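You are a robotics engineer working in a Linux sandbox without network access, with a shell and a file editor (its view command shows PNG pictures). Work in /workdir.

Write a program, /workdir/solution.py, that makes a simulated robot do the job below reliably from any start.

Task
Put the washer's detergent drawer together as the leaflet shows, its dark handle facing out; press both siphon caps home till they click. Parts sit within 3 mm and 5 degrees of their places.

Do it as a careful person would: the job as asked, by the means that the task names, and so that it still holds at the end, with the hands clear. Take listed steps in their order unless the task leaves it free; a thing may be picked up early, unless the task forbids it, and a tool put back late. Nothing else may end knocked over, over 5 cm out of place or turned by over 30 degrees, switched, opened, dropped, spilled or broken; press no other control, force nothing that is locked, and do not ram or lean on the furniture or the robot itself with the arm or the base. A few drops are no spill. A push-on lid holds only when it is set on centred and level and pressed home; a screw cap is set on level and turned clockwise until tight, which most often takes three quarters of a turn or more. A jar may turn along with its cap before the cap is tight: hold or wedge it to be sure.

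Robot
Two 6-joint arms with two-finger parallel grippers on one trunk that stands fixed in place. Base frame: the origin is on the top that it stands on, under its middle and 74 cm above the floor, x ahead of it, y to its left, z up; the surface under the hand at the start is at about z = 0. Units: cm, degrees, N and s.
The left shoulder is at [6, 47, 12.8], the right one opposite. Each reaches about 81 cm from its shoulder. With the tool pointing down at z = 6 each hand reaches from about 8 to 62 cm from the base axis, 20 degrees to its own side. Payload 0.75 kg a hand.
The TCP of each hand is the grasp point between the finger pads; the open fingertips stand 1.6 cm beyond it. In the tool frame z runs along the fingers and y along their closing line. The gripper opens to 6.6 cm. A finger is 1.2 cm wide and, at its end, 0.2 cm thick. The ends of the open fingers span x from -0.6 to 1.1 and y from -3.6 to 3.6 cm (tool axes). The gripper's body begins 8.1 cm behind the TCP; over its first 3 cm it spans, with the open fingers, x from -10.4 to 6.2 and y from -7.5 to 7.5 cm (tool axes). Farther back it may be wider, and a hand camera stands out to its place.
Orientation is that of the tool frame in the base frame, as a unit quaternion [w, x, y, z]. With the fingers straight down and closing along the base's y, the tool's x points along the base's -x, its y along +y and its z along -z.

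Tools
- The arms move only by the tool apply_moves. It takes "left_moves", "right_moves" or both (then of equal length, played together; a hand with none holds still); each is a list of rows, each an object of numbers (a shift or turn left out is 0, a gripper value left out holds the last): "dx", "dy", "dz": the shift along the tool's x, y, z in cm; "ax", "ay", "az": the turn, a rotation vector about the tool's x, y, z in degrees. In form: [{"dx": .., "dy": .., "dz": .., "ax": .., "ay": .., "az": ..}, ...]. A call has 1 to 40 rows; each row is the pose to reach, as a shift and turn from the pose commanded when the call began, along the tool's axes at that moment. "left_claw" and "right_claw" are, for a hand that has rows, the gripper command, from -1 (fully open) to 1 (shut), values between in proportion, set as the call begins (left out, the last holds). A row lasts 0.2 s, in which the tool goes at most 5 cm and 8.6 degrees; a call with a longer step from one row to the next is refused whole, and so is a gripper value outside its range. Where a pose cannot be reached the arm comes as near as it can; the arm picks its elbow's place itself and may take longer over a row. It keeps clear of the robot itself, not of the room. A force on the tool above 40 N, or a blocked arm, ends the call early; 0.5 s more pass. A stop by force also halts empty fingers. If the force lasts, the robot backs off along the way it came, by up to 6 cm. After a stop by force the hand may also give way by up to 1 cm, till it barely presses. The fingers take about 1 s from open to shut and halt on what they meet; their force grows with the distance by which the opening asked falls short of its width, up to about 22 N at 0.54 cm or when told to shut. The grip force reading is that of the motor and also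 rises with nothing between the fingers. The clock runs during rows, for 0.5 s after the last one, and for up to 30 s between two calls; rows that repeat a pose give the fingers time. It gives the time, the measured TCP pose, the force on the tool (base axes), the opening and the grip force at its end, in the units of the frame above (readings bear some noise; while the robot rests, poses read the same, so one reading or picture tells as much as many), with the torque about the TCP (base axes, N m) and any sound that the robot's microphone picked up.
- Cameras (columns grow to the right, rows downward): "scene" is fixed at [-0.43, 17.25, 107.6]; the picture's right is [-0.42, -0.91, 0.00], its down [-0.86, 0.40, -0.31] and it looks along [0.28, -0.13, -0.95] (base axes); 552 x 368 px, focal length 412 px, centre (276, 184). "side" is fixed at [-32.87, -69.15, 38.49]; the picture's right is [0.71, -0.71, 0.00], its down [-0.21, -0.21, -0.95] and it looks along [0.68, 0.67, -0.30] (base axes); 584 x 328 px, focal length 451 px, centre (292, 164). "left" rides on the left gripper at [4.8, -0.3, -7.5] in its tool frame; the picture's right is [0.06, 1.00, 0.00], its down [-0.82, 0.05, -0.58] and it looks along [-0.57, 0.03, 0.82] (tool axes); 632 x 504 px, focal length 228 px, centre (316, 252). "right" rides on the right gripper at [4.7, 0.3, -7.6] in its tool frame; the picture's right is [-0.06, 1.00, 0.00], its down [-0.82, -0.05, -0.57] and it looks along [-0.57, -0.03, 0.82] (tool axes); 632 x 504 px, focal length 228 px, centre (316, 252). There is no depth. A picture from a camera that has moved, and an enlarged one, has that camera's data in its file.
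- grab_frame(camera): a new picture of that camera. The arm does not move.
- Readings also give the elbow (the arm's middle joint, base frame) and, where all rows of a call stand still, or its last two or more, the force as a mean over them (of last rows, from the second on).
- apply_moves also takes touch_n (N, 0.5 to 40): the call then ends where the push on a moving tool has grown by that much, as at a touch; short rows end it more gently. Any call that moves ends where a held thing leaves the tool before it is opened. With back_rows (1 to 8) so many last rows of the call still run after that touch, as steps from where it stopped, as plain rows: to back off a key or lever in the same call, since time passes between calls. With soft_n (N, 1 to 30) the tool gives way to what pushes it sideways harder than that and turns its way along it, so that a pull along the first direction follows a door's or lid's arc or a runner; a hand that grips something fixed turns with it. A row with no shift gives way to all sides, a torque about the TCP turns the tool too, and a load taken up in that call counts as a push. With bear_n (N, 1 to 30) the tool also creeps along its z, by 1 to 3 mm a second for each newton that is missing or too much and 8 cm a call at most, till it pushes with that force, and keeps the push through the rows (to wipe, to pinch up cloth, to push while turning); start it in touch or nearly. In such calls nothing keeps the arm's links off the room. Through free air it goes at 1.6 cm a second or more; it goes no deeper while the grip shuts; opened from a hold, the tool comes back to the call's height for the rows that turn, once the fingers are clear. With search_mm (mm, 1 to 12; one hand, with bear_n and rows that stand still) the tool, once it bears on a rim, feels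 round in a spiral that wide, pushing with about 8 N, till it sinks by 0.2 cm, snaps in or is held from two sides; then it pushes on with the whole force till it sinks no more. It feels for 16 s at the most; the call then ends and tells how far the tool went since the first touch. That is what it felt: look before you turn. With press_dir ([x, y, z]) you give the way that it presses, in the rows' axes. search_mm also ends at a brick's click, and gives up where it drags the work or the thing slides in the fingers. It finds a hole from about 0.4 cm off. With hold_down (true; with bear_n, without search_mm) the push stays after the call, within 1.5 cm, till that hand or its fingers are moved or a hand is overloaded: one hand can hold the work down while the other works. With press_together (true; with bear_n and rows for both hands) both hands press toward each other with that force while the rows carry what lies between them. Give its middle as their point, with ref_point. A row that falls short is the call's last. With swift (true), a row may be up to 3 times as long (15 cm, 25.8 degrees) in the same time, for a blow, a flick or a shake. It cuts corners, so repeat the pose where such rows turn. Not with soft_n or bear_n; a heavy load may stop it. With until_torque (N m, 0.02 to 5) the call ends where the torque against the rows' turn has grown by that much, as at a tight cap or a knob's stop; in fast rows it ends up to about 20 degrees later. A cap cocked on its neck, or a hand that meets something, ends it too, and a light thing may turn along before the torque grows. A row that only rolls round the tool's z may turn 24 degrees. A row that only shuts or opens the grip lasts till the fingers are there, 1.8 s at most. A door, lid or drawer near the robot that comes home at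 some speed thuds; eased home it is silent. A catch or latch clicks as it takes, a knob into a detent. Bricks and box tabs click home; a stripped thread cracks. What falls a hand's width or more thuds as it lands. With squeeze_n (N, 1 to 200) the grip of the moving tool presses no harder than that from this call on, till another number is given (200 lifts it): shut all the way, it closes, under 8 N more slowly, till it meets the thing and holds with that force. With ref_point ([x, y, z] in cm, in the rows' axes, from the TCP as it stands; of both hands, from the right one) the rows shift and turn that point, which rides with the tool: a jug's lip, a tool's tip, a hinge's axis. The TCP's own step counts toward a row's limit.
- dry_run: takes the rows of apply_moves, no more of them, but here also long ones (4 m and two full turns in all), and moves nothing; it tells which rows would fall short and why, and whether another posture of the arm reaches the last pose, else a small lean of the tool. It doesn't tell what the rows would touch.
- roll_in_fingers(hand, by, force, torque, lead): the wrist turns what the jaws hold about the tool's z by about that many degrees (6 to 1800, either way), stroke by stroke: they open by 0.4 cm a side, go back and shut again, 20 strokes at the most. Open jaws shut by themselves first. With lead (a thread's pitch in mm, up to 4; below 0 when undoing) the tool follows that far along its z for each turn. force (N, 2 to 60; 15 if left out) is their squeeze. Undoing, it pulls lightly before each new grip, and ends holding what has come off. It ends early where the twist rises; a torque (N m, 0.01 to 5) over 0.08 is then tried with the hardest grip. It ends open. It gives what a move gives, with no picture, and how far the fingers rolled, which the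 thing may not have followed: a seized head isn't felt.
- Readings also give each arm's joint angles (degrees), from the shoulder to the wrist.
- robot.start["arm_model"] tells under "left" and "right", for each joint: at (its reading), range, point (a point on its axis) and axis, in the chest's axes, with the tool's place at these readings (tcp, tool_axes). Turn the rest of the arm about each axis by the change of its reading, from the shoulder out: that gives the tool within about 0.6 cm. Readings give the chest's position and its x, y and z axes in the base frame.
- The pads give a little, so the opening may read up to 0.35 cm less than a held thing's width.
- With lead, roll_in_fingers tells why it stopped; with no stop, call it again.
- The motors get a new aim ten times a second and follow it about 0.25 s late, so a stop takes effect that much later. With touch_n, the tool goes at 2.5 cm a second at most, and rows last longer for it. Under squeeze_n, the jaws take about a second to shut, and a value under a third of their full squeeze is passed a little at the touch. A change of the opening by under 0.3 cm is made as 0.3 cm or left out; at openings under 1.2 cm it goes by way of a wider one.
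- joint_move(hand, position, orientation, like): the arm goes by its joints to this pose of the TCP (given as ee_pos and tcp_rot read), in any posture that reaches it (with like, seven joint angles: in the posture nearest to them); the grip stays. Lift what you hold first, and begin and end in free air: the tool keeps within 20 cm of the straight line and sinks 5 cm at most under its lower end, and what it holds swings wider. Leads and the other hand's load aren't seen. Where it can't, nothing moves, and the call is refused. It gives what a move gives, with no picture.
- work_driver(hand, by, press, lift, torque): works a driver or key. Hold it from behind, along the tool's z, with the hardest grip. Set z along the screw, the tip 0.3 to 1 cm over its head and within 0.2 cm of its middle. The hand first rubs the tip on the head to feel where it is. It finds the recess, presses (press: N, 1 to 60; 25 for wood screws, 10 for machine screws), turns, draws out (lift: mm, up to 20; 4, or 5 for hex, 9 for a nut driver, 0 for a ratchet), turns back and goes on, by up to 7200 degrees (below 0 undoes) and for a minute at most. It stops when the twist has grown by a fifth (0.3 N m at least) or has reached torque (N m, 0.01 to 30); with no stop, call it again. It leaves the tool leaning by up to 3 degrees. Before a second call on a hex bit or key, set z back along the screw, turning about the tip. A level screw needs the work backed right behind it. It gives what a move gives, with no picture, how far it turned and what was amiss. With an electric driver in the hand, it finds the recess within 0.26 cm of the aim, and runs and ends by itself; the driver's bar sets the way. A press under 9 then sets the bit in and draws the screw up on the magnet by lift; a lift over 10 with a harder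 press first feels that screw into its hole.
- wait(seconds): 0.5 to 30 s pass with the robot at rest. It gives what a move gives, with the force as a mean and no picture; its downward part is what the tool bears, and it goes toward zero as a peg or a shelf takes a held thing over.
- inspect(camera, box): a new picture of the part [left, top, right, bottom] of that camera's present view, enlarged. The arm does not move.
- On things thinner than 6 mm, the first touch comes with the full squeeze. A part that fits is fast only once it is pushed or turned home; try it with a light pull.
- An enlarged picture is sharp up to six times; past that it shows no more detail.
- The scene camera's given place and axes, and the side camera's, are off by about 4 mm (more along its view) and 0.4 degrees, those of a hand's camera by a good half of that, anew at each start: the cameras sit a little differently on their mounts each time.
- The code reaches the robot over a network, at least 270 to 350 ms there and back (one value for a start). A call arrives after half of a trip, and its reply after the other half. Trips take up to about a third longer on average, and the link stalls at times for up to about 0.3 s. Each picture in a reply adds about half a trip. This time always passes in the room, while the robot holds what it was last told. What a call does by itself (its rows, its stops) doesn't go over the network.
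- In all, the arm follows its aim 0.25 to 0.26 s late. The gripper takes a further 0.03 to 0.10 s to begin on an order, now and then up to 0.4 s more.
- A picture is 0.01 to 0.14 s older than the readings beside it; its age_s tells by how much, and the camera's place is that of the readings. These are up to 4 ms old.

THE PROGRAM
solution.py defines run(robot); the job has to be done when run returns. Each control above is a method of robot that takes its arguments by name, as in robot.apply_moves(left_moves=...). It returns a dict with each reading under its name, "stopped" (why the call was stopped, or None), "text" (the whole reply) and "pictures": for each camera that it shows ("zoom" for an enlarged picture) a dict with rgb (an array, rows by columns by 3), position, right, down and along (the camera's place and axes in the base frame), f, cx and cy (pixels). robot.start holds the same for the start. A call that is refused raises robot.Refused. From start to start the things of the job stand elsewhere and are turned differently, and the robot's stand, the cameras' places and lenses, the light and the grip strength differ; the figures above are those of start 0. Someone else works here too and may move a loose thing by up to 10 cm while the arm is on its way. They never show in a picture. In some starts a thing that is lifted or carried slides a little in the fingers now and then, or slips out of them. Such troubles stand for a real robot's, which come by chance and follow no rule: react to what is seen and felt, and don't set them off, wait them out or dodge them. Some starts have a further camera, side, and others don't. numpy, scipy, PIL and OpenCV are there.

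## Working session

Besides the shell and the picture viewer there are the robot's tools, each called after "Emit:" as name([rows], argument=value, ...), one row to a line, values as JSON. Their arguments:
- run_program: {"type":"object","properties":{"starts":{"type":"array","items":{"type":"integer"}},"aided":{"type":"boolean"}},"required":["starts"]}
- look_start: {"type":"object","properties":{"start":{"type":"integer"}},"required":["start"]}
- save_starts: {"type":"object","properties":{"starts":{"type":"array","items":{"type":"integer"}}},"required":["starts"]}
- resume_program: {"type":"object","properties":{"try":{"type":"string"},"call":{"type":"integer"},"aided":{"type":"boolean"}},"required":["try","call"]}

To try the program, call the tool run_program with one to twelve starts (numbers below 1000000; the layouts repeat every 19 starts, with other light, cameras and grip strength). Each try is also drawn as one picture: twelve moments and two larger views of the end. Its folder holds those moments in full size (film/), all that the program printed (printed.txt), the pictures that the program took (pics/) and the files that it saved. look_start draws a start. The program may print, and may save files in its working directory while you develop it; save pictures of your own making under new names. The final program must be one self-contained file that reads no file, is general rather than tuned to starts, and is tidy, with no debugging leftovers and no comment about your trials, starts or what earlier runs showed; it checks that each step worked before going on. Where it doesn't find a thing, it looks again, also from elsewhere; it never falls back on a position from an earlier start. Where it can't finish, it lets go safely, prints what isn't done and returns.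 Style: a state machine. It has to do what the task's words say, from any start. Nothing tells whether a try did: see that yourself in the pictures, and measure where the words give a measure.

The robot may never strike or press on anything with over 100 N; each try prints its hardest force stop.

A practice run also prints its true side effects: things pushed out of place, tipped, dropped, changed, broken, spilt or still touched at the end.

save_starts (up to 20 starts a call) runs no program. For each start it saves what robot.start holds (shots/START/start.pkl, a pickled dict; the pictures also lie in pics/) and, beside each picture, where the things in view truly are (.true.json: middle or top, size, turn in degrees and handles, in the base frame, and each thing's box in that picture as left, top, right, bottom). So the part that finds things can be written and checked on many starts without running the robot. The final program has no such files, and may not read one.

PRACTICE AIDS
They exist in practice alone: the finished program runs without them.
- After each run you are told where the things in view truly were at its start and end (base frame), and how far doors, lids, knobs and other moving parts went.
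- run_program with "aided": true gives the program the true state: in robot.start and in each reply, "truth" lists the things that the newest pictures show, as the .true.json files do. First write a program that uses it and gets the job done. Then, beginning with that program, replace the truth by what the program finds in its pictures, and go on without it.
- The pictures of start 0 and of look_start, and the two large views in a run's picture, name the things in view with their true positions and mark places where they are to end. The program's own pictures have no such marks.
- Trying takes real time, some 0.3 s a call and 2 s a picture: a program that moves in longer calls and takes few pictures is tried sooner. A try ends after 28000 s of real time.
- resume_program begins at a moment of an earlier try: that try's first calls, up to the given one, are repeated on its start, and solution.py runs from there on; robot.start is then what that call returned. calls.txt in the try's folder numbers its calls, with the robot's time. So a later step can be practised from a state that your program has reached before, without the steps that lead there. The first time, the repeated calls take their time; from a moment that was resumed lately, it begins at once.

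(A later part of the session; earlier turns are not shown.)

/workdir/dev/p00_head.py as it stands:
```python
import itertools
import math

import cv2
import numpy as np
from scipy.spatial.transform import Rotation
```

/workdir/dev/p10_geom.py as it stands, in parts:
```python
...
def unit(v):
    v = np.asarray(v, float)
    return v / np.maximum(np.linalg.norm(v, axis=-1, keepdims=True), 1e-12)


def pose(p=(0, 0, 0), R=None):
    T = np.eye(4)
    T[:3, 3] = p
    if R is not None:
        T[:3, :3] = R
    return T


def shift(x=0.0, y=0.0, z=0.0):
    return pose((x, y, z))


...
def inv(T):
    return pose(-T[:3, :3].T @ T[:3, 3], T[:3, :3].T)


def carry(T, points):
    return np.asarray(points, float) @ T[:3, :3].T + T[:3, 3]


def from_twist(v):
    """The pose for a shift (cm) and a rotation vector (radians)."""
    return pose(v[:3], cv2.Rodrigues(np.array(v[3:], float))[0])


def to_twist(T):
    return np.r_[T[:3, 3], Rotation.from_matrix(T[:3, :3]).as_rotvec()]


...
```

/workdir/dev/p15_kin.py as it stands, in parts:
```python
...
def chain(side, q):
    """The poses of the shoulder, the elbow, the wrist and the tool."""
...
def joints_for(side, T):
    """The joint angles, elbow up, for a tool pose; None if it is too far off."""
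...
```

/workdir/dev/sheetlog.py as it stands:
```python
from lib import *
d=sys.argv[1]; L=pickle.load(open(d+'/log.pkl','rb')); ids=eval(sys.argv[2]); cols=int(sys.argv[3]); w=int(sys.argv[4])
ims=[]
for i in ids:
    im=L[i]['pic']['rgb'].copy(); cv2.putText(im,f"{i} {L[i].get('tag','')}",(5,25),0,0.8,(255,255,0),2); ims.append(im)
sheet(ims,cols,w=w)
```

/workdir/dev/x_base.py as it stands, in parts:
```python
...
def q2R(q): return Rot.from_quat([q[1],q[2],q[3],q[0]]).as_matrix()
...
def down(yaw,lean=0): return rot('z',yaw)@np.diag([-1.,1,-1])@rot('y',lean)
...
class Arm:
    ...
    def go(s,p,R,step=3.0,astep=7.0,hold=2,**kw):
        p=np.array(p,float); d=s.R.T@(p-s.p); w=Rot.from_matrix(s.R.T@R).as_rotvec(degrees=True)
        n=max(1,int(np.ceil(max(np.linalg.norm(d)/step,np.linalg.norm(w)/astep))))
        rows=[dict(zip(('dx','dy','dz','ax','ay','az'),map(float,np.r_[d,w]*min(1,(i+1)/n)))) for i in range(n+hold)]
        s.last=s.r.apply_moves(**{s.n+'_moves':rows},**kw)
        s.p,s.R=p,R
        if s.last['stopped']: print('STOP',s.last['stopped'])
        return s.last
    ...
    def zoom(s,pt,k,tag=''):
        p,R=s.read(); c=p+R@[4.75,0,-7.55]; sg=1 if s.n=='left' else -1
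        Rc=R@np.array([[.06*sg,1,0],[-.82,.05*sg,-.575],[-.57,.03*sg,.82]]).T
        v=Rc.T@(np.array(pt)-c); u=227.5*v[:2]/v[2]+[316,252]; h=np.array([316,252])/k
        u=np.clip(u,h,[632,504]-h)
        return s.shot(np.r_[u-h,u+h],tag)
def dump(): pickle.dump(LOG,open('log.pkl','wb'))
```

View /workdir/tmp/a.png

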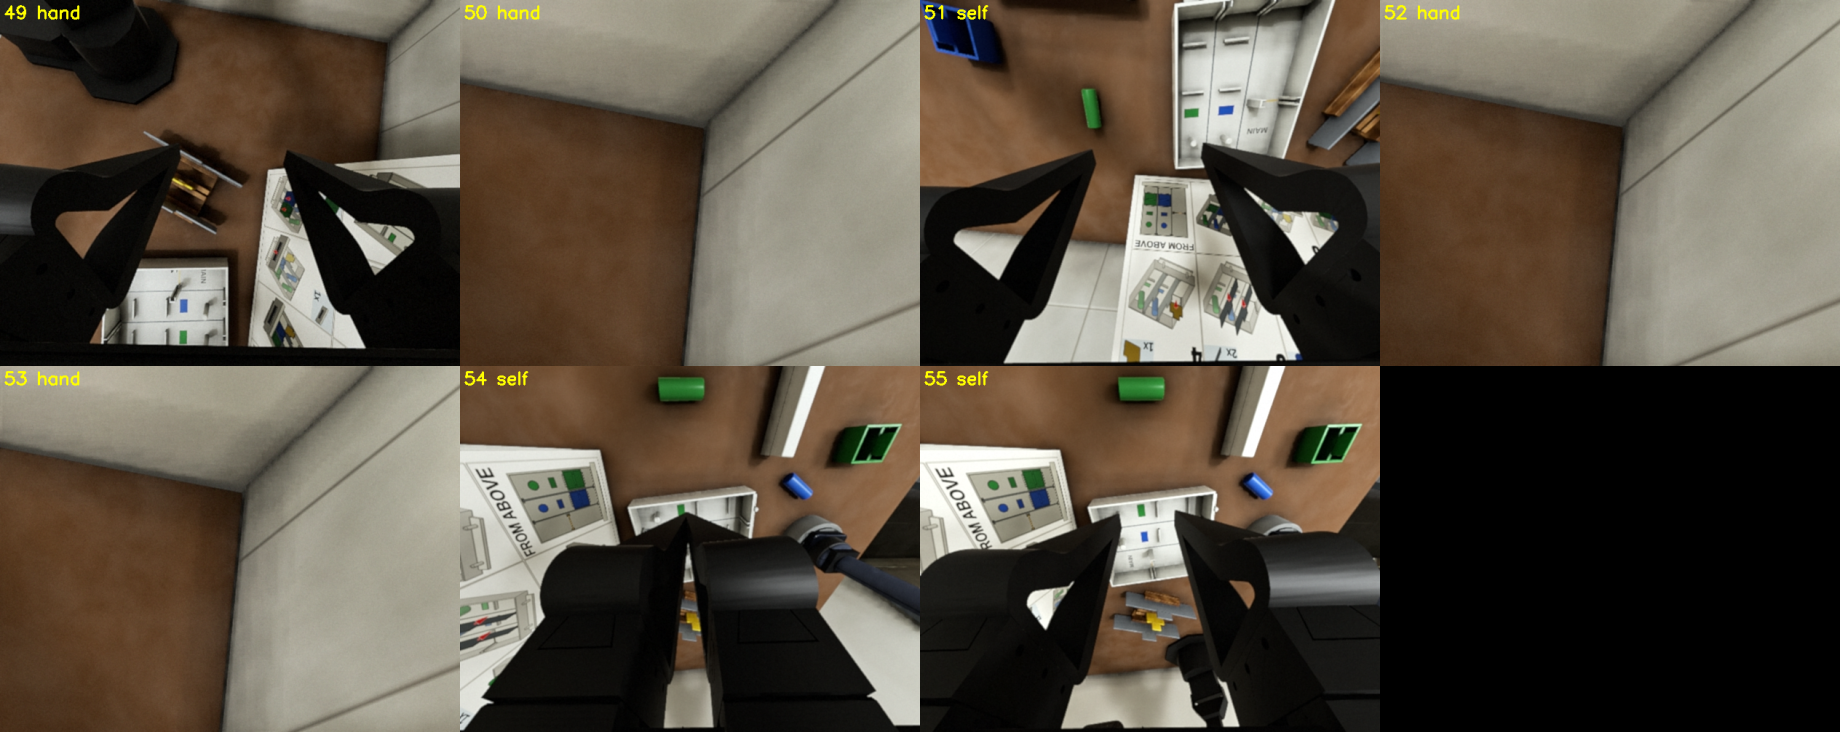

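```bash
cd /workdir; cat > dev/t5.py <<'E'
from lib import *
from scipy.optimize import least_squares
out=pickle.load(open('tmp/cal.pkl','rb'))
def torques(side,q):
    b,e,w,t=chain(side,q); s=SIDE[side]
    cw=carry(t,[0,0,-12]); ce=(e[:3,3]+w[:3,3])/2; cu=(b[:3,3]+e[:3,3])/2
    g=-UP; fa=unit(w[:3,3]-e[:3,3])
    def tq(p,ax,ms): return sum(m*np.cross(c-p,g)@ax for m,c in ms)/10
    return np.array([0,tq(b[:3,3],b[:3,1],[(.9,cw),(1.2,ce),(.8,cu)]),tq(e[:3,3],e[:3,1],[(.9,cw),(1.2,ce)]),s*tq(w[:3,3],fa,[(.9,cw)]),tq(w[:3,3],w[:3,1],[(.9,cw)]),s*tq(t[:3,3],t[:3,2],[(.1,carry(t,[-8,0,-12]))])])
for st,res in out.items():
  for side in('right','left'):
    R=[x for x in res if x['side']==side and x['tag']=='cal' and x['sup']>.75]
    M=np.mean([to_twist(inv(x['T'])@x['told']) for x in R],0); M=from_twist(M)
    for x in R: x['q2']=joints_for(side,x['told']@inv(M)); x['tq']=torques(side,x['q2'])
    for mode in (0,1,2):
        def pred(p,x):
            q=x['q2']+p[:6]
            if mode>=1: q=q+p[15:21]*x['tq']
            if mode>=2: q=q+p[21:27]*np.tanh(x['tq']/0.15)
            return shift(*p[12:15])@chain(side,q)[3]@M@from_twist(p[6:12])
        def f(p):
            r=[]
            for x in R:
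                W=np.linalg.cholesky(np.linalg.inv(x['cov']*4+np.diag([.03]*3+[.001]*3)**2)).T
                r.append(W@to_twist(inv(x['true'])@pred(p,x)))
            return np.r_[np.concatenate(r),p/np.r_[[3]*6,[.2]*3,[.004]*3,.1,.1,.05,[1]*12]]
        p=least_squares(f,np.zeros(27)).x
        e=np.array([to_twist(inv(x['true']@inv(M))@pred(p,x)@inv(M)) for x in R])
        print(st,side,mode,'rms cm',np.sqrt((e[:,:3]**2).sum(1).mean()).round(2),'deg',np.degrees(np.sqrt((e[:,3:]**2).sum(1).mean())).round(2),'dq',p[:6],'mount',p[6:9],np.degrees(p[9:12]),'base',p[12:15])
        if mode: print('        sag',p[16:21],p[22:27])
res=[x for x in out[20] if x['tag']=='fine']
M=from_twist(np.mean([to_twist(inv(x['T'])@x['told']) for x in res],0))
a=res[0]
for x in res: print('cmd',(x['cmd']-a['cmd'])[:3,3],'read-cmd',(x['T']-x['cmd'])[:3,3],'told-cmd',(x['told']@inv(M)-x['cmd'])[:3,3],'true-told',(x['true']@inv(M)-x['told']@inv(M))[:3,3],x['F'])
E
python3 dev/t5.py
```

```text
1 right 0 rms cm 0.09 deg 0.22 dq [ 0.64 -0.23  0.22 -2.32 -0.9  -0.15] mount [0.04 0.16 0.01] [0.03 0.03 0.02] base [-0.18  0.14  0.01]
1 right 1 rms cm 0.1 deg 0.22 dq [ 0.64 -0.01 -0.07 -2.32 -0.94 -0.15] mount [ 0.04  0.17 -0.01] [0.01 0.04 0.02] base [-0.19  0.1   0.01]
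        sag [-0.02  0.05 -0.01 -0.13  0.04] [0. 0. 0. 0. 0.]
1 right 2 rms cm 0.09 deg 0.22 dq [ 0.64 -0.01 -0.1  -2.31 -0.95 -0.15] mount [ 0.04  0.17 -0.02] [0.01 0.04 0.02] base [-0.18  0.1   0.01]
        sag [-0.02  0.06  0.07  0.09  0.02] [-0.   -0.01 -0.02 -0.07  0.1 ]
1 left 0 rms cm 0.17 deg 0.27 dq [ 0.51 -0.07  0.29 -0.33 -2.54  3.68] mount [-0.09 -0.13 -0.04] [0.09 0.08 0.04] base [-0.42  0.15  0.01]
1 left 1 rms cm 0.16 deg 0.27 dq [ 0.56 -0.56  0.61 -0.36 -2.65  3.74] mount [-0.09 -0.11 -0.06] [0.12 0.08 0.04] base [-0.36  0.06 -0.01]
        sag [ 0.03  0.    0.04 -0.35  0.14] [0. 0. 0. 0. 0.]
1 left 2 rms cm 0.16 deg 0.27 dq [ 0.56 -0.54  0.53 -0.35 -2.65  3.74] mount [-0.09 -0.11 -0.05] [0.13 0.08 0.04] base [-0.36  0.06 -0.01]
        sag [ 0.04  0.01 -0.2  -0.32  0.05] [-0.06  0.06  0.05 -0.01  0.3 ]
20 right 0 rms cm 0.14 deg 0.28 dq [ 0.63 -0.23  0.26 -2.25 -0.94 -0.39] mount [ 0.12  0.15 -0.15] [0.21 0.08 0.04] base [-0.2   0.28  0.  ]
20 right 1 rms cm 0.15 deg 0.28 dq [ 0.64  0.13  0.1  -2.25 -0.96 -0.39] mount [ 0.11  0.15 -0.17] [0.16 0.1  0.05] base [-0.22  0.21  0.01]
        sag [-0.03  0.01  0.07 -0.09 -0.06] [0. 0. 0. 0. 0.]
20 right 2 rms cm 0.15 deg 0.29 dq [ 0.64  0.13  0.05 -2.25 -0.97 -0.38] mount [ 0.11  0.15 -0.19] [0.15 0.09 0.05] base [-0.21  0.2   0.01]
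        sag [-0.03  0.02 -0.04  0.27 -0.02] [ 0.01  0.01  0.01 -0.11 -0.12]
20 left 0 rms cm 0.2 deg 0.32 dq [ 0.55 -0.11  0.31 -0.25 -2.49  3.77] mount [-0.19  0.1  -0.38] [-0.14 -0.08 -0.06] base [-0.43  0.05  0.02]
20 left 1 rms cm 0.19 deg 0.31 dq [ 0.59 -0.62  0.59 -0.29 -2.56  3.83] mount [-0.19  0.11 -0.37] [-0.1  -0.09 -0.06] base [-0.37 -0.04  0.01]
        sag [ 0.03  0.    0.2  -0.24  0.12] [0. 0. 0. 0. 0.]
20 left 2 rms cm 0.19 deg 0.31 dq [ 0.6  -0.59  0.52 -0.29 -2.56  3.83] mount [-0.19  0.1  -0.36] [-0.1  -0.09 -0.07] base [-0.37 -0.05  0.01]
        sag [ 0.03  0.01 -0.08 -0.32  0.04] [-0.07  0.06  0.06  0.02  0.25]
39 right 0 rms cm 0.14 deg 0.22 dq [ 0.63 -0.16  0.35 -2.24 -1.09 -0.62] mount [ 0.05 -0.02 -0.05] [ 0.28  0.01 -0.  ] base [-0.09  0.19 -0.01]
39 right 1 rms cm 0.14 deg 0.22 dq [ 0.66  0.48 -0.02 -2.22 -1.04 -0.6 ] mount [ 0.05 -0.05 -0.09] [ 0.16  0.01 -0.01] base [-0.11  0.06  0.01]
        sag [-0.05  0.02 -0.07  0.14  0.08] [0. 0. 0. 0. 0.]
39 right 2 rms cm 0.14 deg 0.21 dq [ 0.66  0.43 -0.04 -2.22 -1.05 -0.6 ] mount [ 0.05 -0.05 -0.09] [ 0.16  0.01 -0.  ] base [-0.11  0.06  0.01]
        sag [-0.04  0.02  0.21  0.25  0.04] [ 0.04 -0.   -0.06 -0.04  0.26]
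39 left 0 rms cm 0.17 deg 0.3 dq [ 0.55 -0.07  0.27 -0.22 -2.46  3.68] mount [-0.13  0.09 -0.03] [ 0.09 -0.14 -0.11] base [-0.46  0.03  0.01]
39 left 1 rms cm 0.16 deg 0.28 dq [ 0.58 -0.45  0.17 -0.25 -2.6   3.74] mount [-0.13  0.12 -0.07] [ 0.11 -0.15 -0.12] base [-0.4  -0.05 -0.01]
        sag [ 0.03  0.09 -0.02 -0.53  0.1 ] [0. 0. 0. 0. 0.]
39 left 2 rms cm 0.16 deg 0.28 dq [ 0.58 -0.42  0.13 -0.25 -2.61  3.74] mount [-0.13  0.12 -0.08] [ 0.11 -0.15 -0.12] base [-0.4  -0.05 -0.01]
        sag [ 0.03  0.1   0.05 -0.32  0.04] [-0.05  0.01 -0.02 -0.06  0.3 ]
cmd [0. 0. 0.] read-cmd [ 1.31  0.16 -0.07] told-cmd [ 1.31  0.16 -0.06] true-told [0.02 0.44 0.2 ] [-4.5, -8.1, -1.9]
cmd [0. 0. 0.] read-cmd [ 1.31  0.2  -0.05] told-cmd [ 1.32  0.2  -0.05] true-told [0.02 0.44 0.2 ] [-1.9, -6.6, -1.2]
cmd [ 0.  0. -1.] read-cmd [1.2  0.28 0.06] told-cmd [1.2  0.26 0.05] true-told [0.01 0.45 0.2 ] [1.1, 0.2, 1.6]
cmd [ 0.  0. -2.] read-cmd [ 1.02  0.21 -0.01] told-cmd [ 1.    0.22 -0.01] true-told [0.03 0.42 0.2 ] [1.5, 4.9, 2.3]
cmd [ 0.1  0.  -2. ] read-cmd [ 0.89  0.2  -0.06] told-cmd [ 0.87  0.2  -0.07] true-told [0.03 0.43 0.2 ] [1.7, 1.8, 1.2]
cmd [ 0.2  0.  -2. ] read-cmd [ 0.77  0.17 -0.1 ] told-cmd [ 0.77  0.2  -0.08] true-told [0.02 0.44 0.19] [-0.7, -3.7, -1.0]
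cmd [ 0.1  0.  -2. ] read-cmd [ 0.87  0.19 -0.11] told-cmd [ 0.86  0.21 -0.08] true-told [0.02 0.44 0.19] [0.2, -2.8, -0.4]
cmd [ 0.  0. -2.] read-cmd [ 0.94  0.18 -0.17] told-cmd [ 0.94  0.18 -0.17] true-told [0.01 0.43 0.21] [2.1, 3.8, 1.9]
cmd [-0.1  0.  -2. ] read-cmd [ 0.94  0.2  -0.19] told-cmd [ 0.94  0.2  -0.21] true-told [0.02 0.43 0.21] [0.6, 2.1, 1.1]
cmd [-0.1  0.1 -2. ] read-cmd [ 0.9   0.11 -0.2 ] told-cmd [ 0.91  0.12 -0.21] true-told [0.02 0.43 0.21] [-3.6, -5.9, -1.9]
cmd [-0.1  0.2 -2. ] read-cmd [ 0.89  0.05 -0.18] told-cmd [ 0.89  0.06 -0.18] true-told [0.01 0.43 0.21] [-1.6, -5.1, -1.7]
cmd [-0.1  0.1 -2. ] read-cmd [ 0.87  0.17 -0.17] told-cmd [ 0.88  0.16 -0.17] true-told [0.01 0.45 0.21] [-0.5, -1.8, -0.5]
cmd [-0.1  0.  -2. ] read-cmd [ 0.86  0.27 -0.18] told-cmd [ 0.87  0.25 -0.2 ] true-told [0.01 0.45 0.21] [1.6, 1.5, 2.5]
cmd [-0.1 -0.1 -2. ] read-cmd [ 0.83  0.26 -0.36] told-cmd [ 0.83  0.26 -0.39] true-told [0.02 0.45 0.22] [2.8, 5.0, 1.3]
cmd [-0.1 -0.1 -1.8] read-cmd [ 0.83  0.24 -0.58] told-cmd [ 0.83  0.23 -0.61] true-told [0.01 0.45 0.22] [1.9, 3.8, 0.4]
cmd [-0.1 -0.1 -1.6] read-cmd [ 0.78  0.15 -0.7 ] told-cmd [ 0.8   0.16 -0.69] true-told [0.02 0.44 0.2 ] [-2.7, -4.8, -2.1]
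cmd [-0.1 -0.1 -1.4] read-cmd [ 0.77  0.1  -0.82] told-cmd [ 0.8   0.09 -0.81] true-told [0.01 0.45 0.2 ] [-2.6, -4.4, -2.1]
cmd [-0.1 -0.1 -1. ] read-cmd [ 0.83  0.17 -0.76] told-cmd [ 0.8   0.17 -0.73] true-told [0.05 0.44 0.19] [-2.5, -5.5, -2.7]
cmd [-0.1 -0.1 -1.4] read-cmd [ 0.86  0.24 -0.37] told-cmd [ 0.88  0.22 -0.36] true-told [0.01 0.45 0.21] [1.6, 5.1, 2.0]
cmd [-0.1 -0.1 -1.8] read-cmd [ 0.91  0.27 -0.25] told-cmd [ 0.86  0.28 -0.24] true-told [0.05 0.43 0.2 ] [2.0, 4.9, 2.0]
cmd [-0.1 -0.1 -2.8] read-cmd [ 0.81  0.14 -0.42] told-cmd [ 0.81  0.13 -0.43] true-told [0.03 0.43 0.2 ] [2.6, 4.6, 1.3]
```

```bash
cd /workdir; cat dev/p00_head.py dev/p10_geom.py dev/p15_kin.py dev/x_base.py > solution.py; cat >> solution.py <<'E'
def rd(r,n): return pose(r[n+'_ee_pos'],q2R(r[n+'_tcp_rot']))
def run(robot):
    A={n:Arm(robot,n) for n in('right','left')}
    for n,a in A.items():
        a.go(np.r_[a.p[:2],30],a.R)
    for n,sg in (('right',1),('left',-1)):
        A[n].go([30,-30*sg,30],down(40*sg),hold=4)
    A['right'].go([26,-14,20],down(0),hold=5)
    l=A['left']; a=A['right']
    l.go([26,22,22],down(-90,-50),hold=5); l.zoom([26,-14,30],3,'hand')
    a.go([26,-14,20],down(90),hold=5); l.zoom([26,-14,30],3,'hand')
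    a.go([26,-14,20],down(180),hold=8,right_claw=1); l.zoom([26,-14,30],3,'hand'); l.zoom([26,-14,24],6,'hand')
    a.go([26,-14,20],down(90),hold=5); l.zoom([26,-14,24],6,'hand');
    a.go([26,-14,20],down(90),hold=8,right_claw=-1); l.zoom([26,-14,24],6,'hand');
    l.go([30,30,24],down(-40),hold=4)
    a.go([24,-3,14],down(90),hold=4)
    C={n:pose(A[n].p,A[n].R) for n in A}; Q0={n:joints_for(n,C[n]) for n in A}
    step=np.array([.4,.15,.15,.5,.3,.6]); out=[]
    def send(ks):
        kw={}
        for n in A:
            rows=[]
            for k in ks:
                T=chain(n,Q0[n]+k*step)[3]; v=to_twist(inv(C[n])@T); v[3:]=np.degrees(v[3:])
                rows.append(dict(zip(('dx','dy','dz','ax','ay','az'),map(float,v))))
            kw[n+'_moves']=rows; C[n]=T
        r=robot.apply_moves(**kw)
        out.append((r['time_s'],ks,{n:(joints_for(n,rd(r,n))-Q0[n],r[n+'_ft_force']) for n in A}))
    for k in [0,0,1,2,3,4,5,6,7,8,8,8,8,7,6,5,4,3,2,1,0,-1,-2,-3,-4,-4,-4,0,0,0]: send([k])
    for ks in ([4,0],[4,4,0],[4,4,4,0],[-4,0],[-4,-4,0],[-4,-4,-4,0],[0]*20,[6,6,-5,-5,4,4,-3,-3,2,2,-1,-1,0],[0]): send(ks)
    pickle.dump((step,out),open('sysid.pkl','wb'))
    dump()
E
```

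```text
(no output)
```

Emit:
run_program(starts=[1,20,9,10])

```text
start 1: the program crashed; ended at 87 s after 56 calls; force stops 0; side effects: none; picture: runs/011_start1/film.png
truly, at the start (base frame, cm): detergent drawer body middle [23.5, -0.2, 2.2], turned -81.0 degrees; divider wall middle [24.3, 27.0, 3.7], turned -110.0 degrees; divider wall middle [21.2, 18.5, 3.7], turned -110.0 degrees; liquid gate middle [22.7, 22.8, 3.7], turned -110.0 degrees; softener insert middle [20.2, -37.7, 2.9], turned -6.0 degrees; bleach insert middle [-1.2, -17.5, 2.9], turned 96.0 degrees; drawer fascia middle [13.5, -24.5, 3.0], turned -90.0 degrees; blue siphon cap middle [6.6, -10.5, 1.1], turned -29.0 degrees; green siphon cap middle [28.0, -21.5, 1.1], turned -174.0 degrees; slotted holder middle [22.7, 22.8, 1.1], turned -110.0 degrees; leaflet middle [48.6, 7.3, 13.3], turned -88.0 degrees
truly, at the end (base frame, cm): detergent drawer body middle [23.5, -0.2, 2.2], turned -81.0 degrees; divider wall middle [24.3, 27.0, 3.7], turned -110.0 degrees; divider wall middle [21.2, 18.5, 3.7], turned -110.0 degrees; liquid gate middle [22.7, 22.8, 3.7], turned -110.0 degrees; softener insert middle [20.2, -37.7, 2.9], turned -6.0 degrees; bleach insert middle [-1.2, -17.5, 2.9], turned 96.0 degrees; drawer fascia middle [13.5, -24.5, 3.0], turned -90.0 degrees; blue siphon cap middle [6.6, -10.5, 1.1], turned -29.0 degrees; green siphon cap middle [28.0, -21.5, 1.1], turned -174.0 degrees; slotted holder middle [22.7, 22.8, 1.1], turned -110.0 degrees; leaflet middle [48.6, 7.3, 13.3], turned -88.0 degrees
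Traceback (most recent call last):
  File "solution.py", line 189, in run
    for ks in ([4,0],[4,4,0],[4,4,4,0],[-4,0],[-4,-4,0],[-4,-4,-4,0],[0]*20,[6,6,-5,-5,4,4,-3,-3,2,2,-1,-1,0],[0]): send(ks)
                                                                                                                    ~~~~^^^^
  File "solution.py", line 186, in send
    r=robot.apply_moves(**kw)
Refused: row 3 steps farther than a row can; nothing moved

start 20: the program crashed; ended at 91 s after 56 calls; force stops 0; side effects: none; picture: runs/011_start20/film.png
truly, at the start (base frame, cm): detergent drawer body middle [23.5, -0.2, 2.2], turned -81.0 degrees; divider wall middle [24.3, 27.0, 3.7], turned -110.0 degrees; divider wall middle [21.2, 18.5, 3.7], turned -110.0 degrees; liquid gate middle [22.7, 22.8, 3.7], turned -110.0 degrees; softener insert middle [20.2, -37.7, 2.9], turned -6.0 degrees; bleach insert middle [-1.2, -17.5, 2.9], turned 96.0 degrees; drawer fascia middle [13.5, -24.5, 3.0], turned -90.0 degrees; blue siphon cap middle [6.6, -10.5, 1.1], turned -29.0 degrees; green siphon cap middle [28.0, -21.5, 1.1], turned -174.0 degrees; slotted holder middle [22.7, 22.8, 1.1], turned -110.0 degrees; leaflet middle [48.6, 7.3, 13.3], turned -88.0 degrees
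truly, at the end (base frame, cm): detergent drawer body middle [23.5, -0.2, 2.2], turned -81.0 degrees; divider wall middle [24.3, 27.0, 3.7], turned -110.0 degrees; divider wall middle [21.2, 18.5, 3.7], turned -110.0 degrees; liquid gate middle [22.7, 22.8, 3.7], turned -110.0 degrees; softener insert middle [20.2, -37.7, 2.9], turned -6.0 degrees; bleach insert middle [-1.2, -17.5, 2.9], turned 96.0 degrees; drawer fascia middle [13.5, -24.5, 3.0], turned -90.0 degrees; blue siphon cap middle [6.6, -10.5, 1.1], turned -29.0 degrees; green siphon cap middle [28.0, -21.5, 1.1], turned -174.0 degrees; slotted holder middle [22.7, 22.8, 1.1], turned -110.0 degrees; leaflet middle [48.6, 7.3, 13.3], turned -88.0 degrees
Traceback (most recent call last):
  File "solution.py", line 189, in run
    for ks in ([4,0],[4,4,0],[4,4,4,0],[-4,0],[-4,-4,0],[-4,-4,-4,0],[0]*20,[6,6,-5,-5,4,4,-3,-3,2,2,-1,-1,0],[0]): send(ks)
                                                                                                                    ~~~~^^^^
  File "solution.py", line 186, in send
    r=robot.apply_moves(**kw)
Refused: row 3 steps farther than a row can; nothing moved

start 9: the program crashed; ended at 88 s after 56 calls; force stops 0; side effects: none; picture: runs/011_start9/film.png
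truly, at the start (base frame, cm): detergent drawer body middle [21.8, -2.0, 2.2], turned -77.0 degrees; divider wall middle [24.0, 25.5, 3.7], turned -97.0 degrees; divider wall middle [22.8, 16.6, 3.7], turned -97.0 degrees; liquid gate middle [23.4, 21.1, 3.7], turned -97.0 degrees; softener insert middle [44.6, -13.2, 2.9], turned -84.0 degrees; bleach insert middle [33.0, -34.9, 2.9], turned 53.0 degrees; drawer fascia middle [19.8, -29.8, 3.0], turned -124.0 degrees; blue siphon cap middle [36.8, 16.3, 1.1], turned -70.0 degrees; green siphon cap middle [36.2, -25.2, 1.1], turned 118.0 degrees; slotted holder middle [23.4, 21.1, 1.1], turned -97.0 degrees; leaflet middle [59.2, 7.0, 13.3], turned -90.0 degrees
truly, at the end (base frame, cm): detergent drawer body middle [21.8, -2.0, 2.2], turned -77.0 degrees; divider wall middle [24.0, 25.5, 3.7], turned -97.0 degrees; divider wall middle [22.8, 16.6, 3.7], turned -97.0 degrees; liquid gate middle [23.4, 21.1, 3.7], turned -97.0 degrees; softener insert middle [44.6, -13.2, 2.9], turned -84.0 degrees; bleach insert middle [33.0, -34.9, 2.9], turned 53.0 degrees; drawer fascia middle [19.8, -29.8, 3.0], turned -124.0 degrees; blue siphon cap middle [36.8, 16.3, 1.1], turned -70.0 degrees; green siphon cap middle [36.2, -25.2, 1.1], turned 118.0 degrees; slotted holder middle [23.4, 21.1, 1.1], turned -97.0 degrees; leaflet middle [59.2, 7.0, 13.3], turned -90.0 degrees
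Traceback (most recent call last):
  File "solution.py", line 189, in run
    for ks in ([4,0],[4,4,0],[4,4,4,0],[-4,0],[-4,-4,0],[-4,-4,-4,0],[0]*20,[6,6,-5,-5,4,4,-3,-3,2,2,-1,-1,0],[0]): send(ks)
                                                                                                                    ~~~~^^^^
  File "solution.py", line 186, in send
    r=robot.apply_moves(**kw)
Refused: row 3 steps farther than a row can; nothing moved

start 10: the program crashed; ended at 91 s after 56 calls; force stops 0; side effects: none; picture: runs/011_start10/film.png
truly, at the start (base frame, cm): detergent drawer body middle [22.6, -0.9, 2.2], turned -98.0 degrees; divider wall middle [27.4, 21.6, 3.7], turned -92.0 degrees; divider wall middle [27.0, 12.6, 3.7], turned -92.0 degrees; liquid gate middle [27.2, 17.1, 3.7], turned -92.0 degrees; softener insert middle [54.8, -21.3, 2.9], turned -82.0 degrees; bleach insert middle [46.8, -32.7, 2.9], turned 155.0 degrees; drawer fascia middle [17.1, -29.5, 3.0], turned 166.0 degrees; blue siphon cap middle [41.4, 6.1, 1.1], turned 97.0 degrees; green siphon cap middle [31.5, -19.0, 1.1], turned 68.0 degrees; leaflet middle [55.5, 8.7, 13.3], turned -90.0 degrees; slotted holder middle [27.2, 17.1, 1.1], turned -92.0 degrees
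truly, at the end (base frame, cm): detergent drawer body middle [22.6, -0.9, 2.2], turned -98.0 degrees; divider wall middle [27.4, 21.6, 3.7], turned -92.0 degrees; divider wall middle [27.0, 12.6, 3.7], turned -92.0 degrees; liquid gate middle [27.2, 17.1, 3.7], turned -92.0 degrees; softener insert middle [54.8, -21.3, 2.9], turned -82.0 degrees; bleach insert middle [46.8, -32.7, 2.9], turned 155.0 degrees; drawer fascia middle [17.1, -29.5, 3.0], turned 166.0 degrees; blue siphon cap middle [41.4, 6.1, 1.1], turned 97.0 degrees; green siphon cap middle [31.5, -19.0, 1.1], turned 68.0 degrees; slotted holder middle [27.2, 17.1, 1.1], turned -92.0 degrees; leaflet middle [55.5, 8.7, 13.3], turned -90.0 degrees
Traceback (most recent call last):
  File "solution.py", line 189, in run
    for ks in ([4,0],[4,4,0],[4,4,4,0],[-4,0],[-4,-4,0],[-4,-4,-4,0],[0]*20,[6,6,-5,-5,4,4,-3,-3,2,2,-1,-1,0],[0]): send(ks)
                                                                                                                    ~~~~^^^^
  File "solution.py", line 186, in send
    r=robot.apply_moves(**kw)
Refused: row 3 steps farther than a row can; nothing moved
```

```bash
cd /workdir; python3 dev/sheetlog.py runs/011_start20 "range(6)" 3 632; python3 - <<'E'
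import pickle,numpy as np
np.set_printoptions(precision=2,suppress=True,linewidth=200,formatter={'float':lambda x:'%5.2f'%x})
O={s:pickle.load(open(f'runs/011_start{s}/sysid.pkl','rb')) for s in (1,20,9)}
step=O[1][0]
for i,(t,ks,d) in enumerate(O[1][1]):
    print('%5.1f'%t,str(ks)[:14].ljust(14),*[O[s][1][i][2]['right'][0]-ks[-1]*step for s in O])
E
```

```text
Traceback (most recent call last):
  File "/workdir/dev/sheetlog.py", line 2, in <module>
    d=sys.argv[1]; L=pickle.load(open(d+'/log.pkl','rb')); ids=eval(sys.argv[2]); cols=int(sys.argv[3]); w=int(sys.argv[4])
                                 ~~~~^^^^^^^^^^^^^^^^^^^
FileNotFoundError: [Errno 2] No such file or directory: 'runs/011_start20/log.pkl'
Traceback (most recent call last):
  File "<stdin>", line 3, in <module>
FileNotFoundError: [Errno 2] No such file or directory: 'runs/011_start1/sysid.pkl'
```

View /workdir/tmp/a.png

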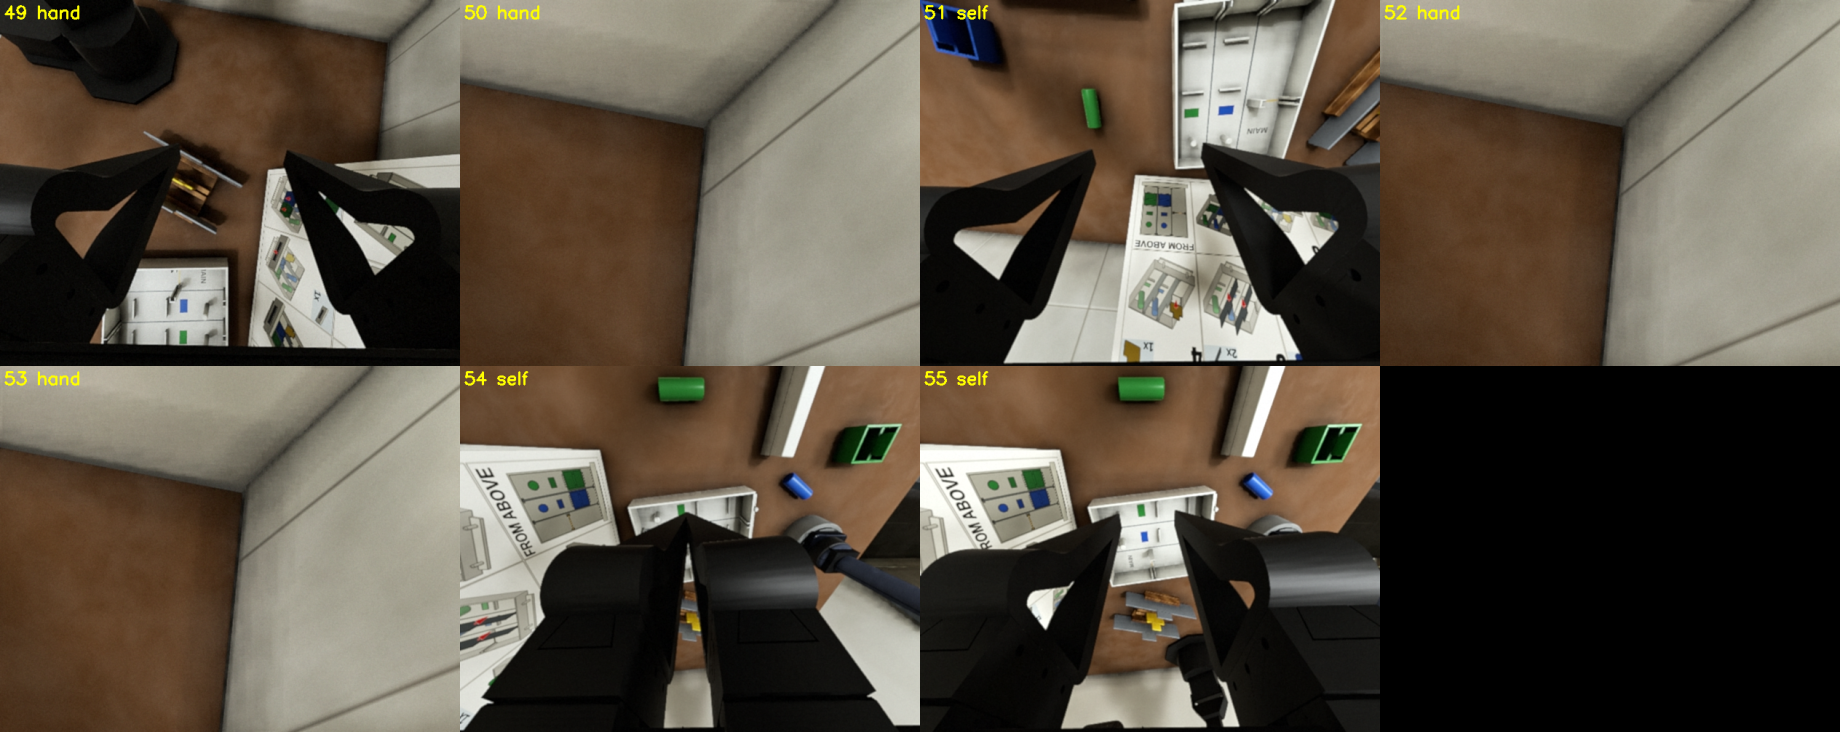

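```bash
cd /workdir; ls; ls dev runs; wc -l dev/*.py; ls runs/011_start1 runs/011_start1/pics | head -50
```

```text
dev
mont.py
pics
runs
shots
solution.py
start0
tmp
dev:
lib.py
meas0.py
p00_head.py
p10_geom.py
p15_kin.py
p20_shapes.py
p30_vision.py
sheetlog.py
t1.py
t2.py
t3.py
t4.py
t5.py
x_base.py

runs:
002_start1
003_start1
004_start1
005_start1
006_start1
007_start1
008_start1
009_start7
010_start1
010_start20
010_start39
011_start1
011_start10
011_start20
011_start9
   55 dev/lib.py
   15 dev/meas0.py
    7 dev/p00_head.py
   78 dev/p10_geom.py
   41 dev/p15_kin.py
  176 dev/p20_shapes.py
  206 dev/p30_vision.py
    6 dev/sheetlog.py
   13 dev/t1.py
   41 dev/t2.py
   13 dev/t3.py
   23 dev/t4.py
   34 dev/t5.py
   33 dev/x_base.py
  741 total
runs/011_start1:
calls.txt
film
film.png
pics
printed.txt
solution.py

runs/011_start1/pics:
000_left.json
000_left.png
000_right.json
000_right.png
000_scene.json
000_scene.png
000_side.json
000_side.png
009_zoom.json
009_zoom.png
012_zoom.json
012_zoom.png
015_zoom.json
015_zoom.png
016_zoom.json
016_zoom.png
019_zoom.json
019_zoom.png
021_zoom.json
021_zoom.png
```

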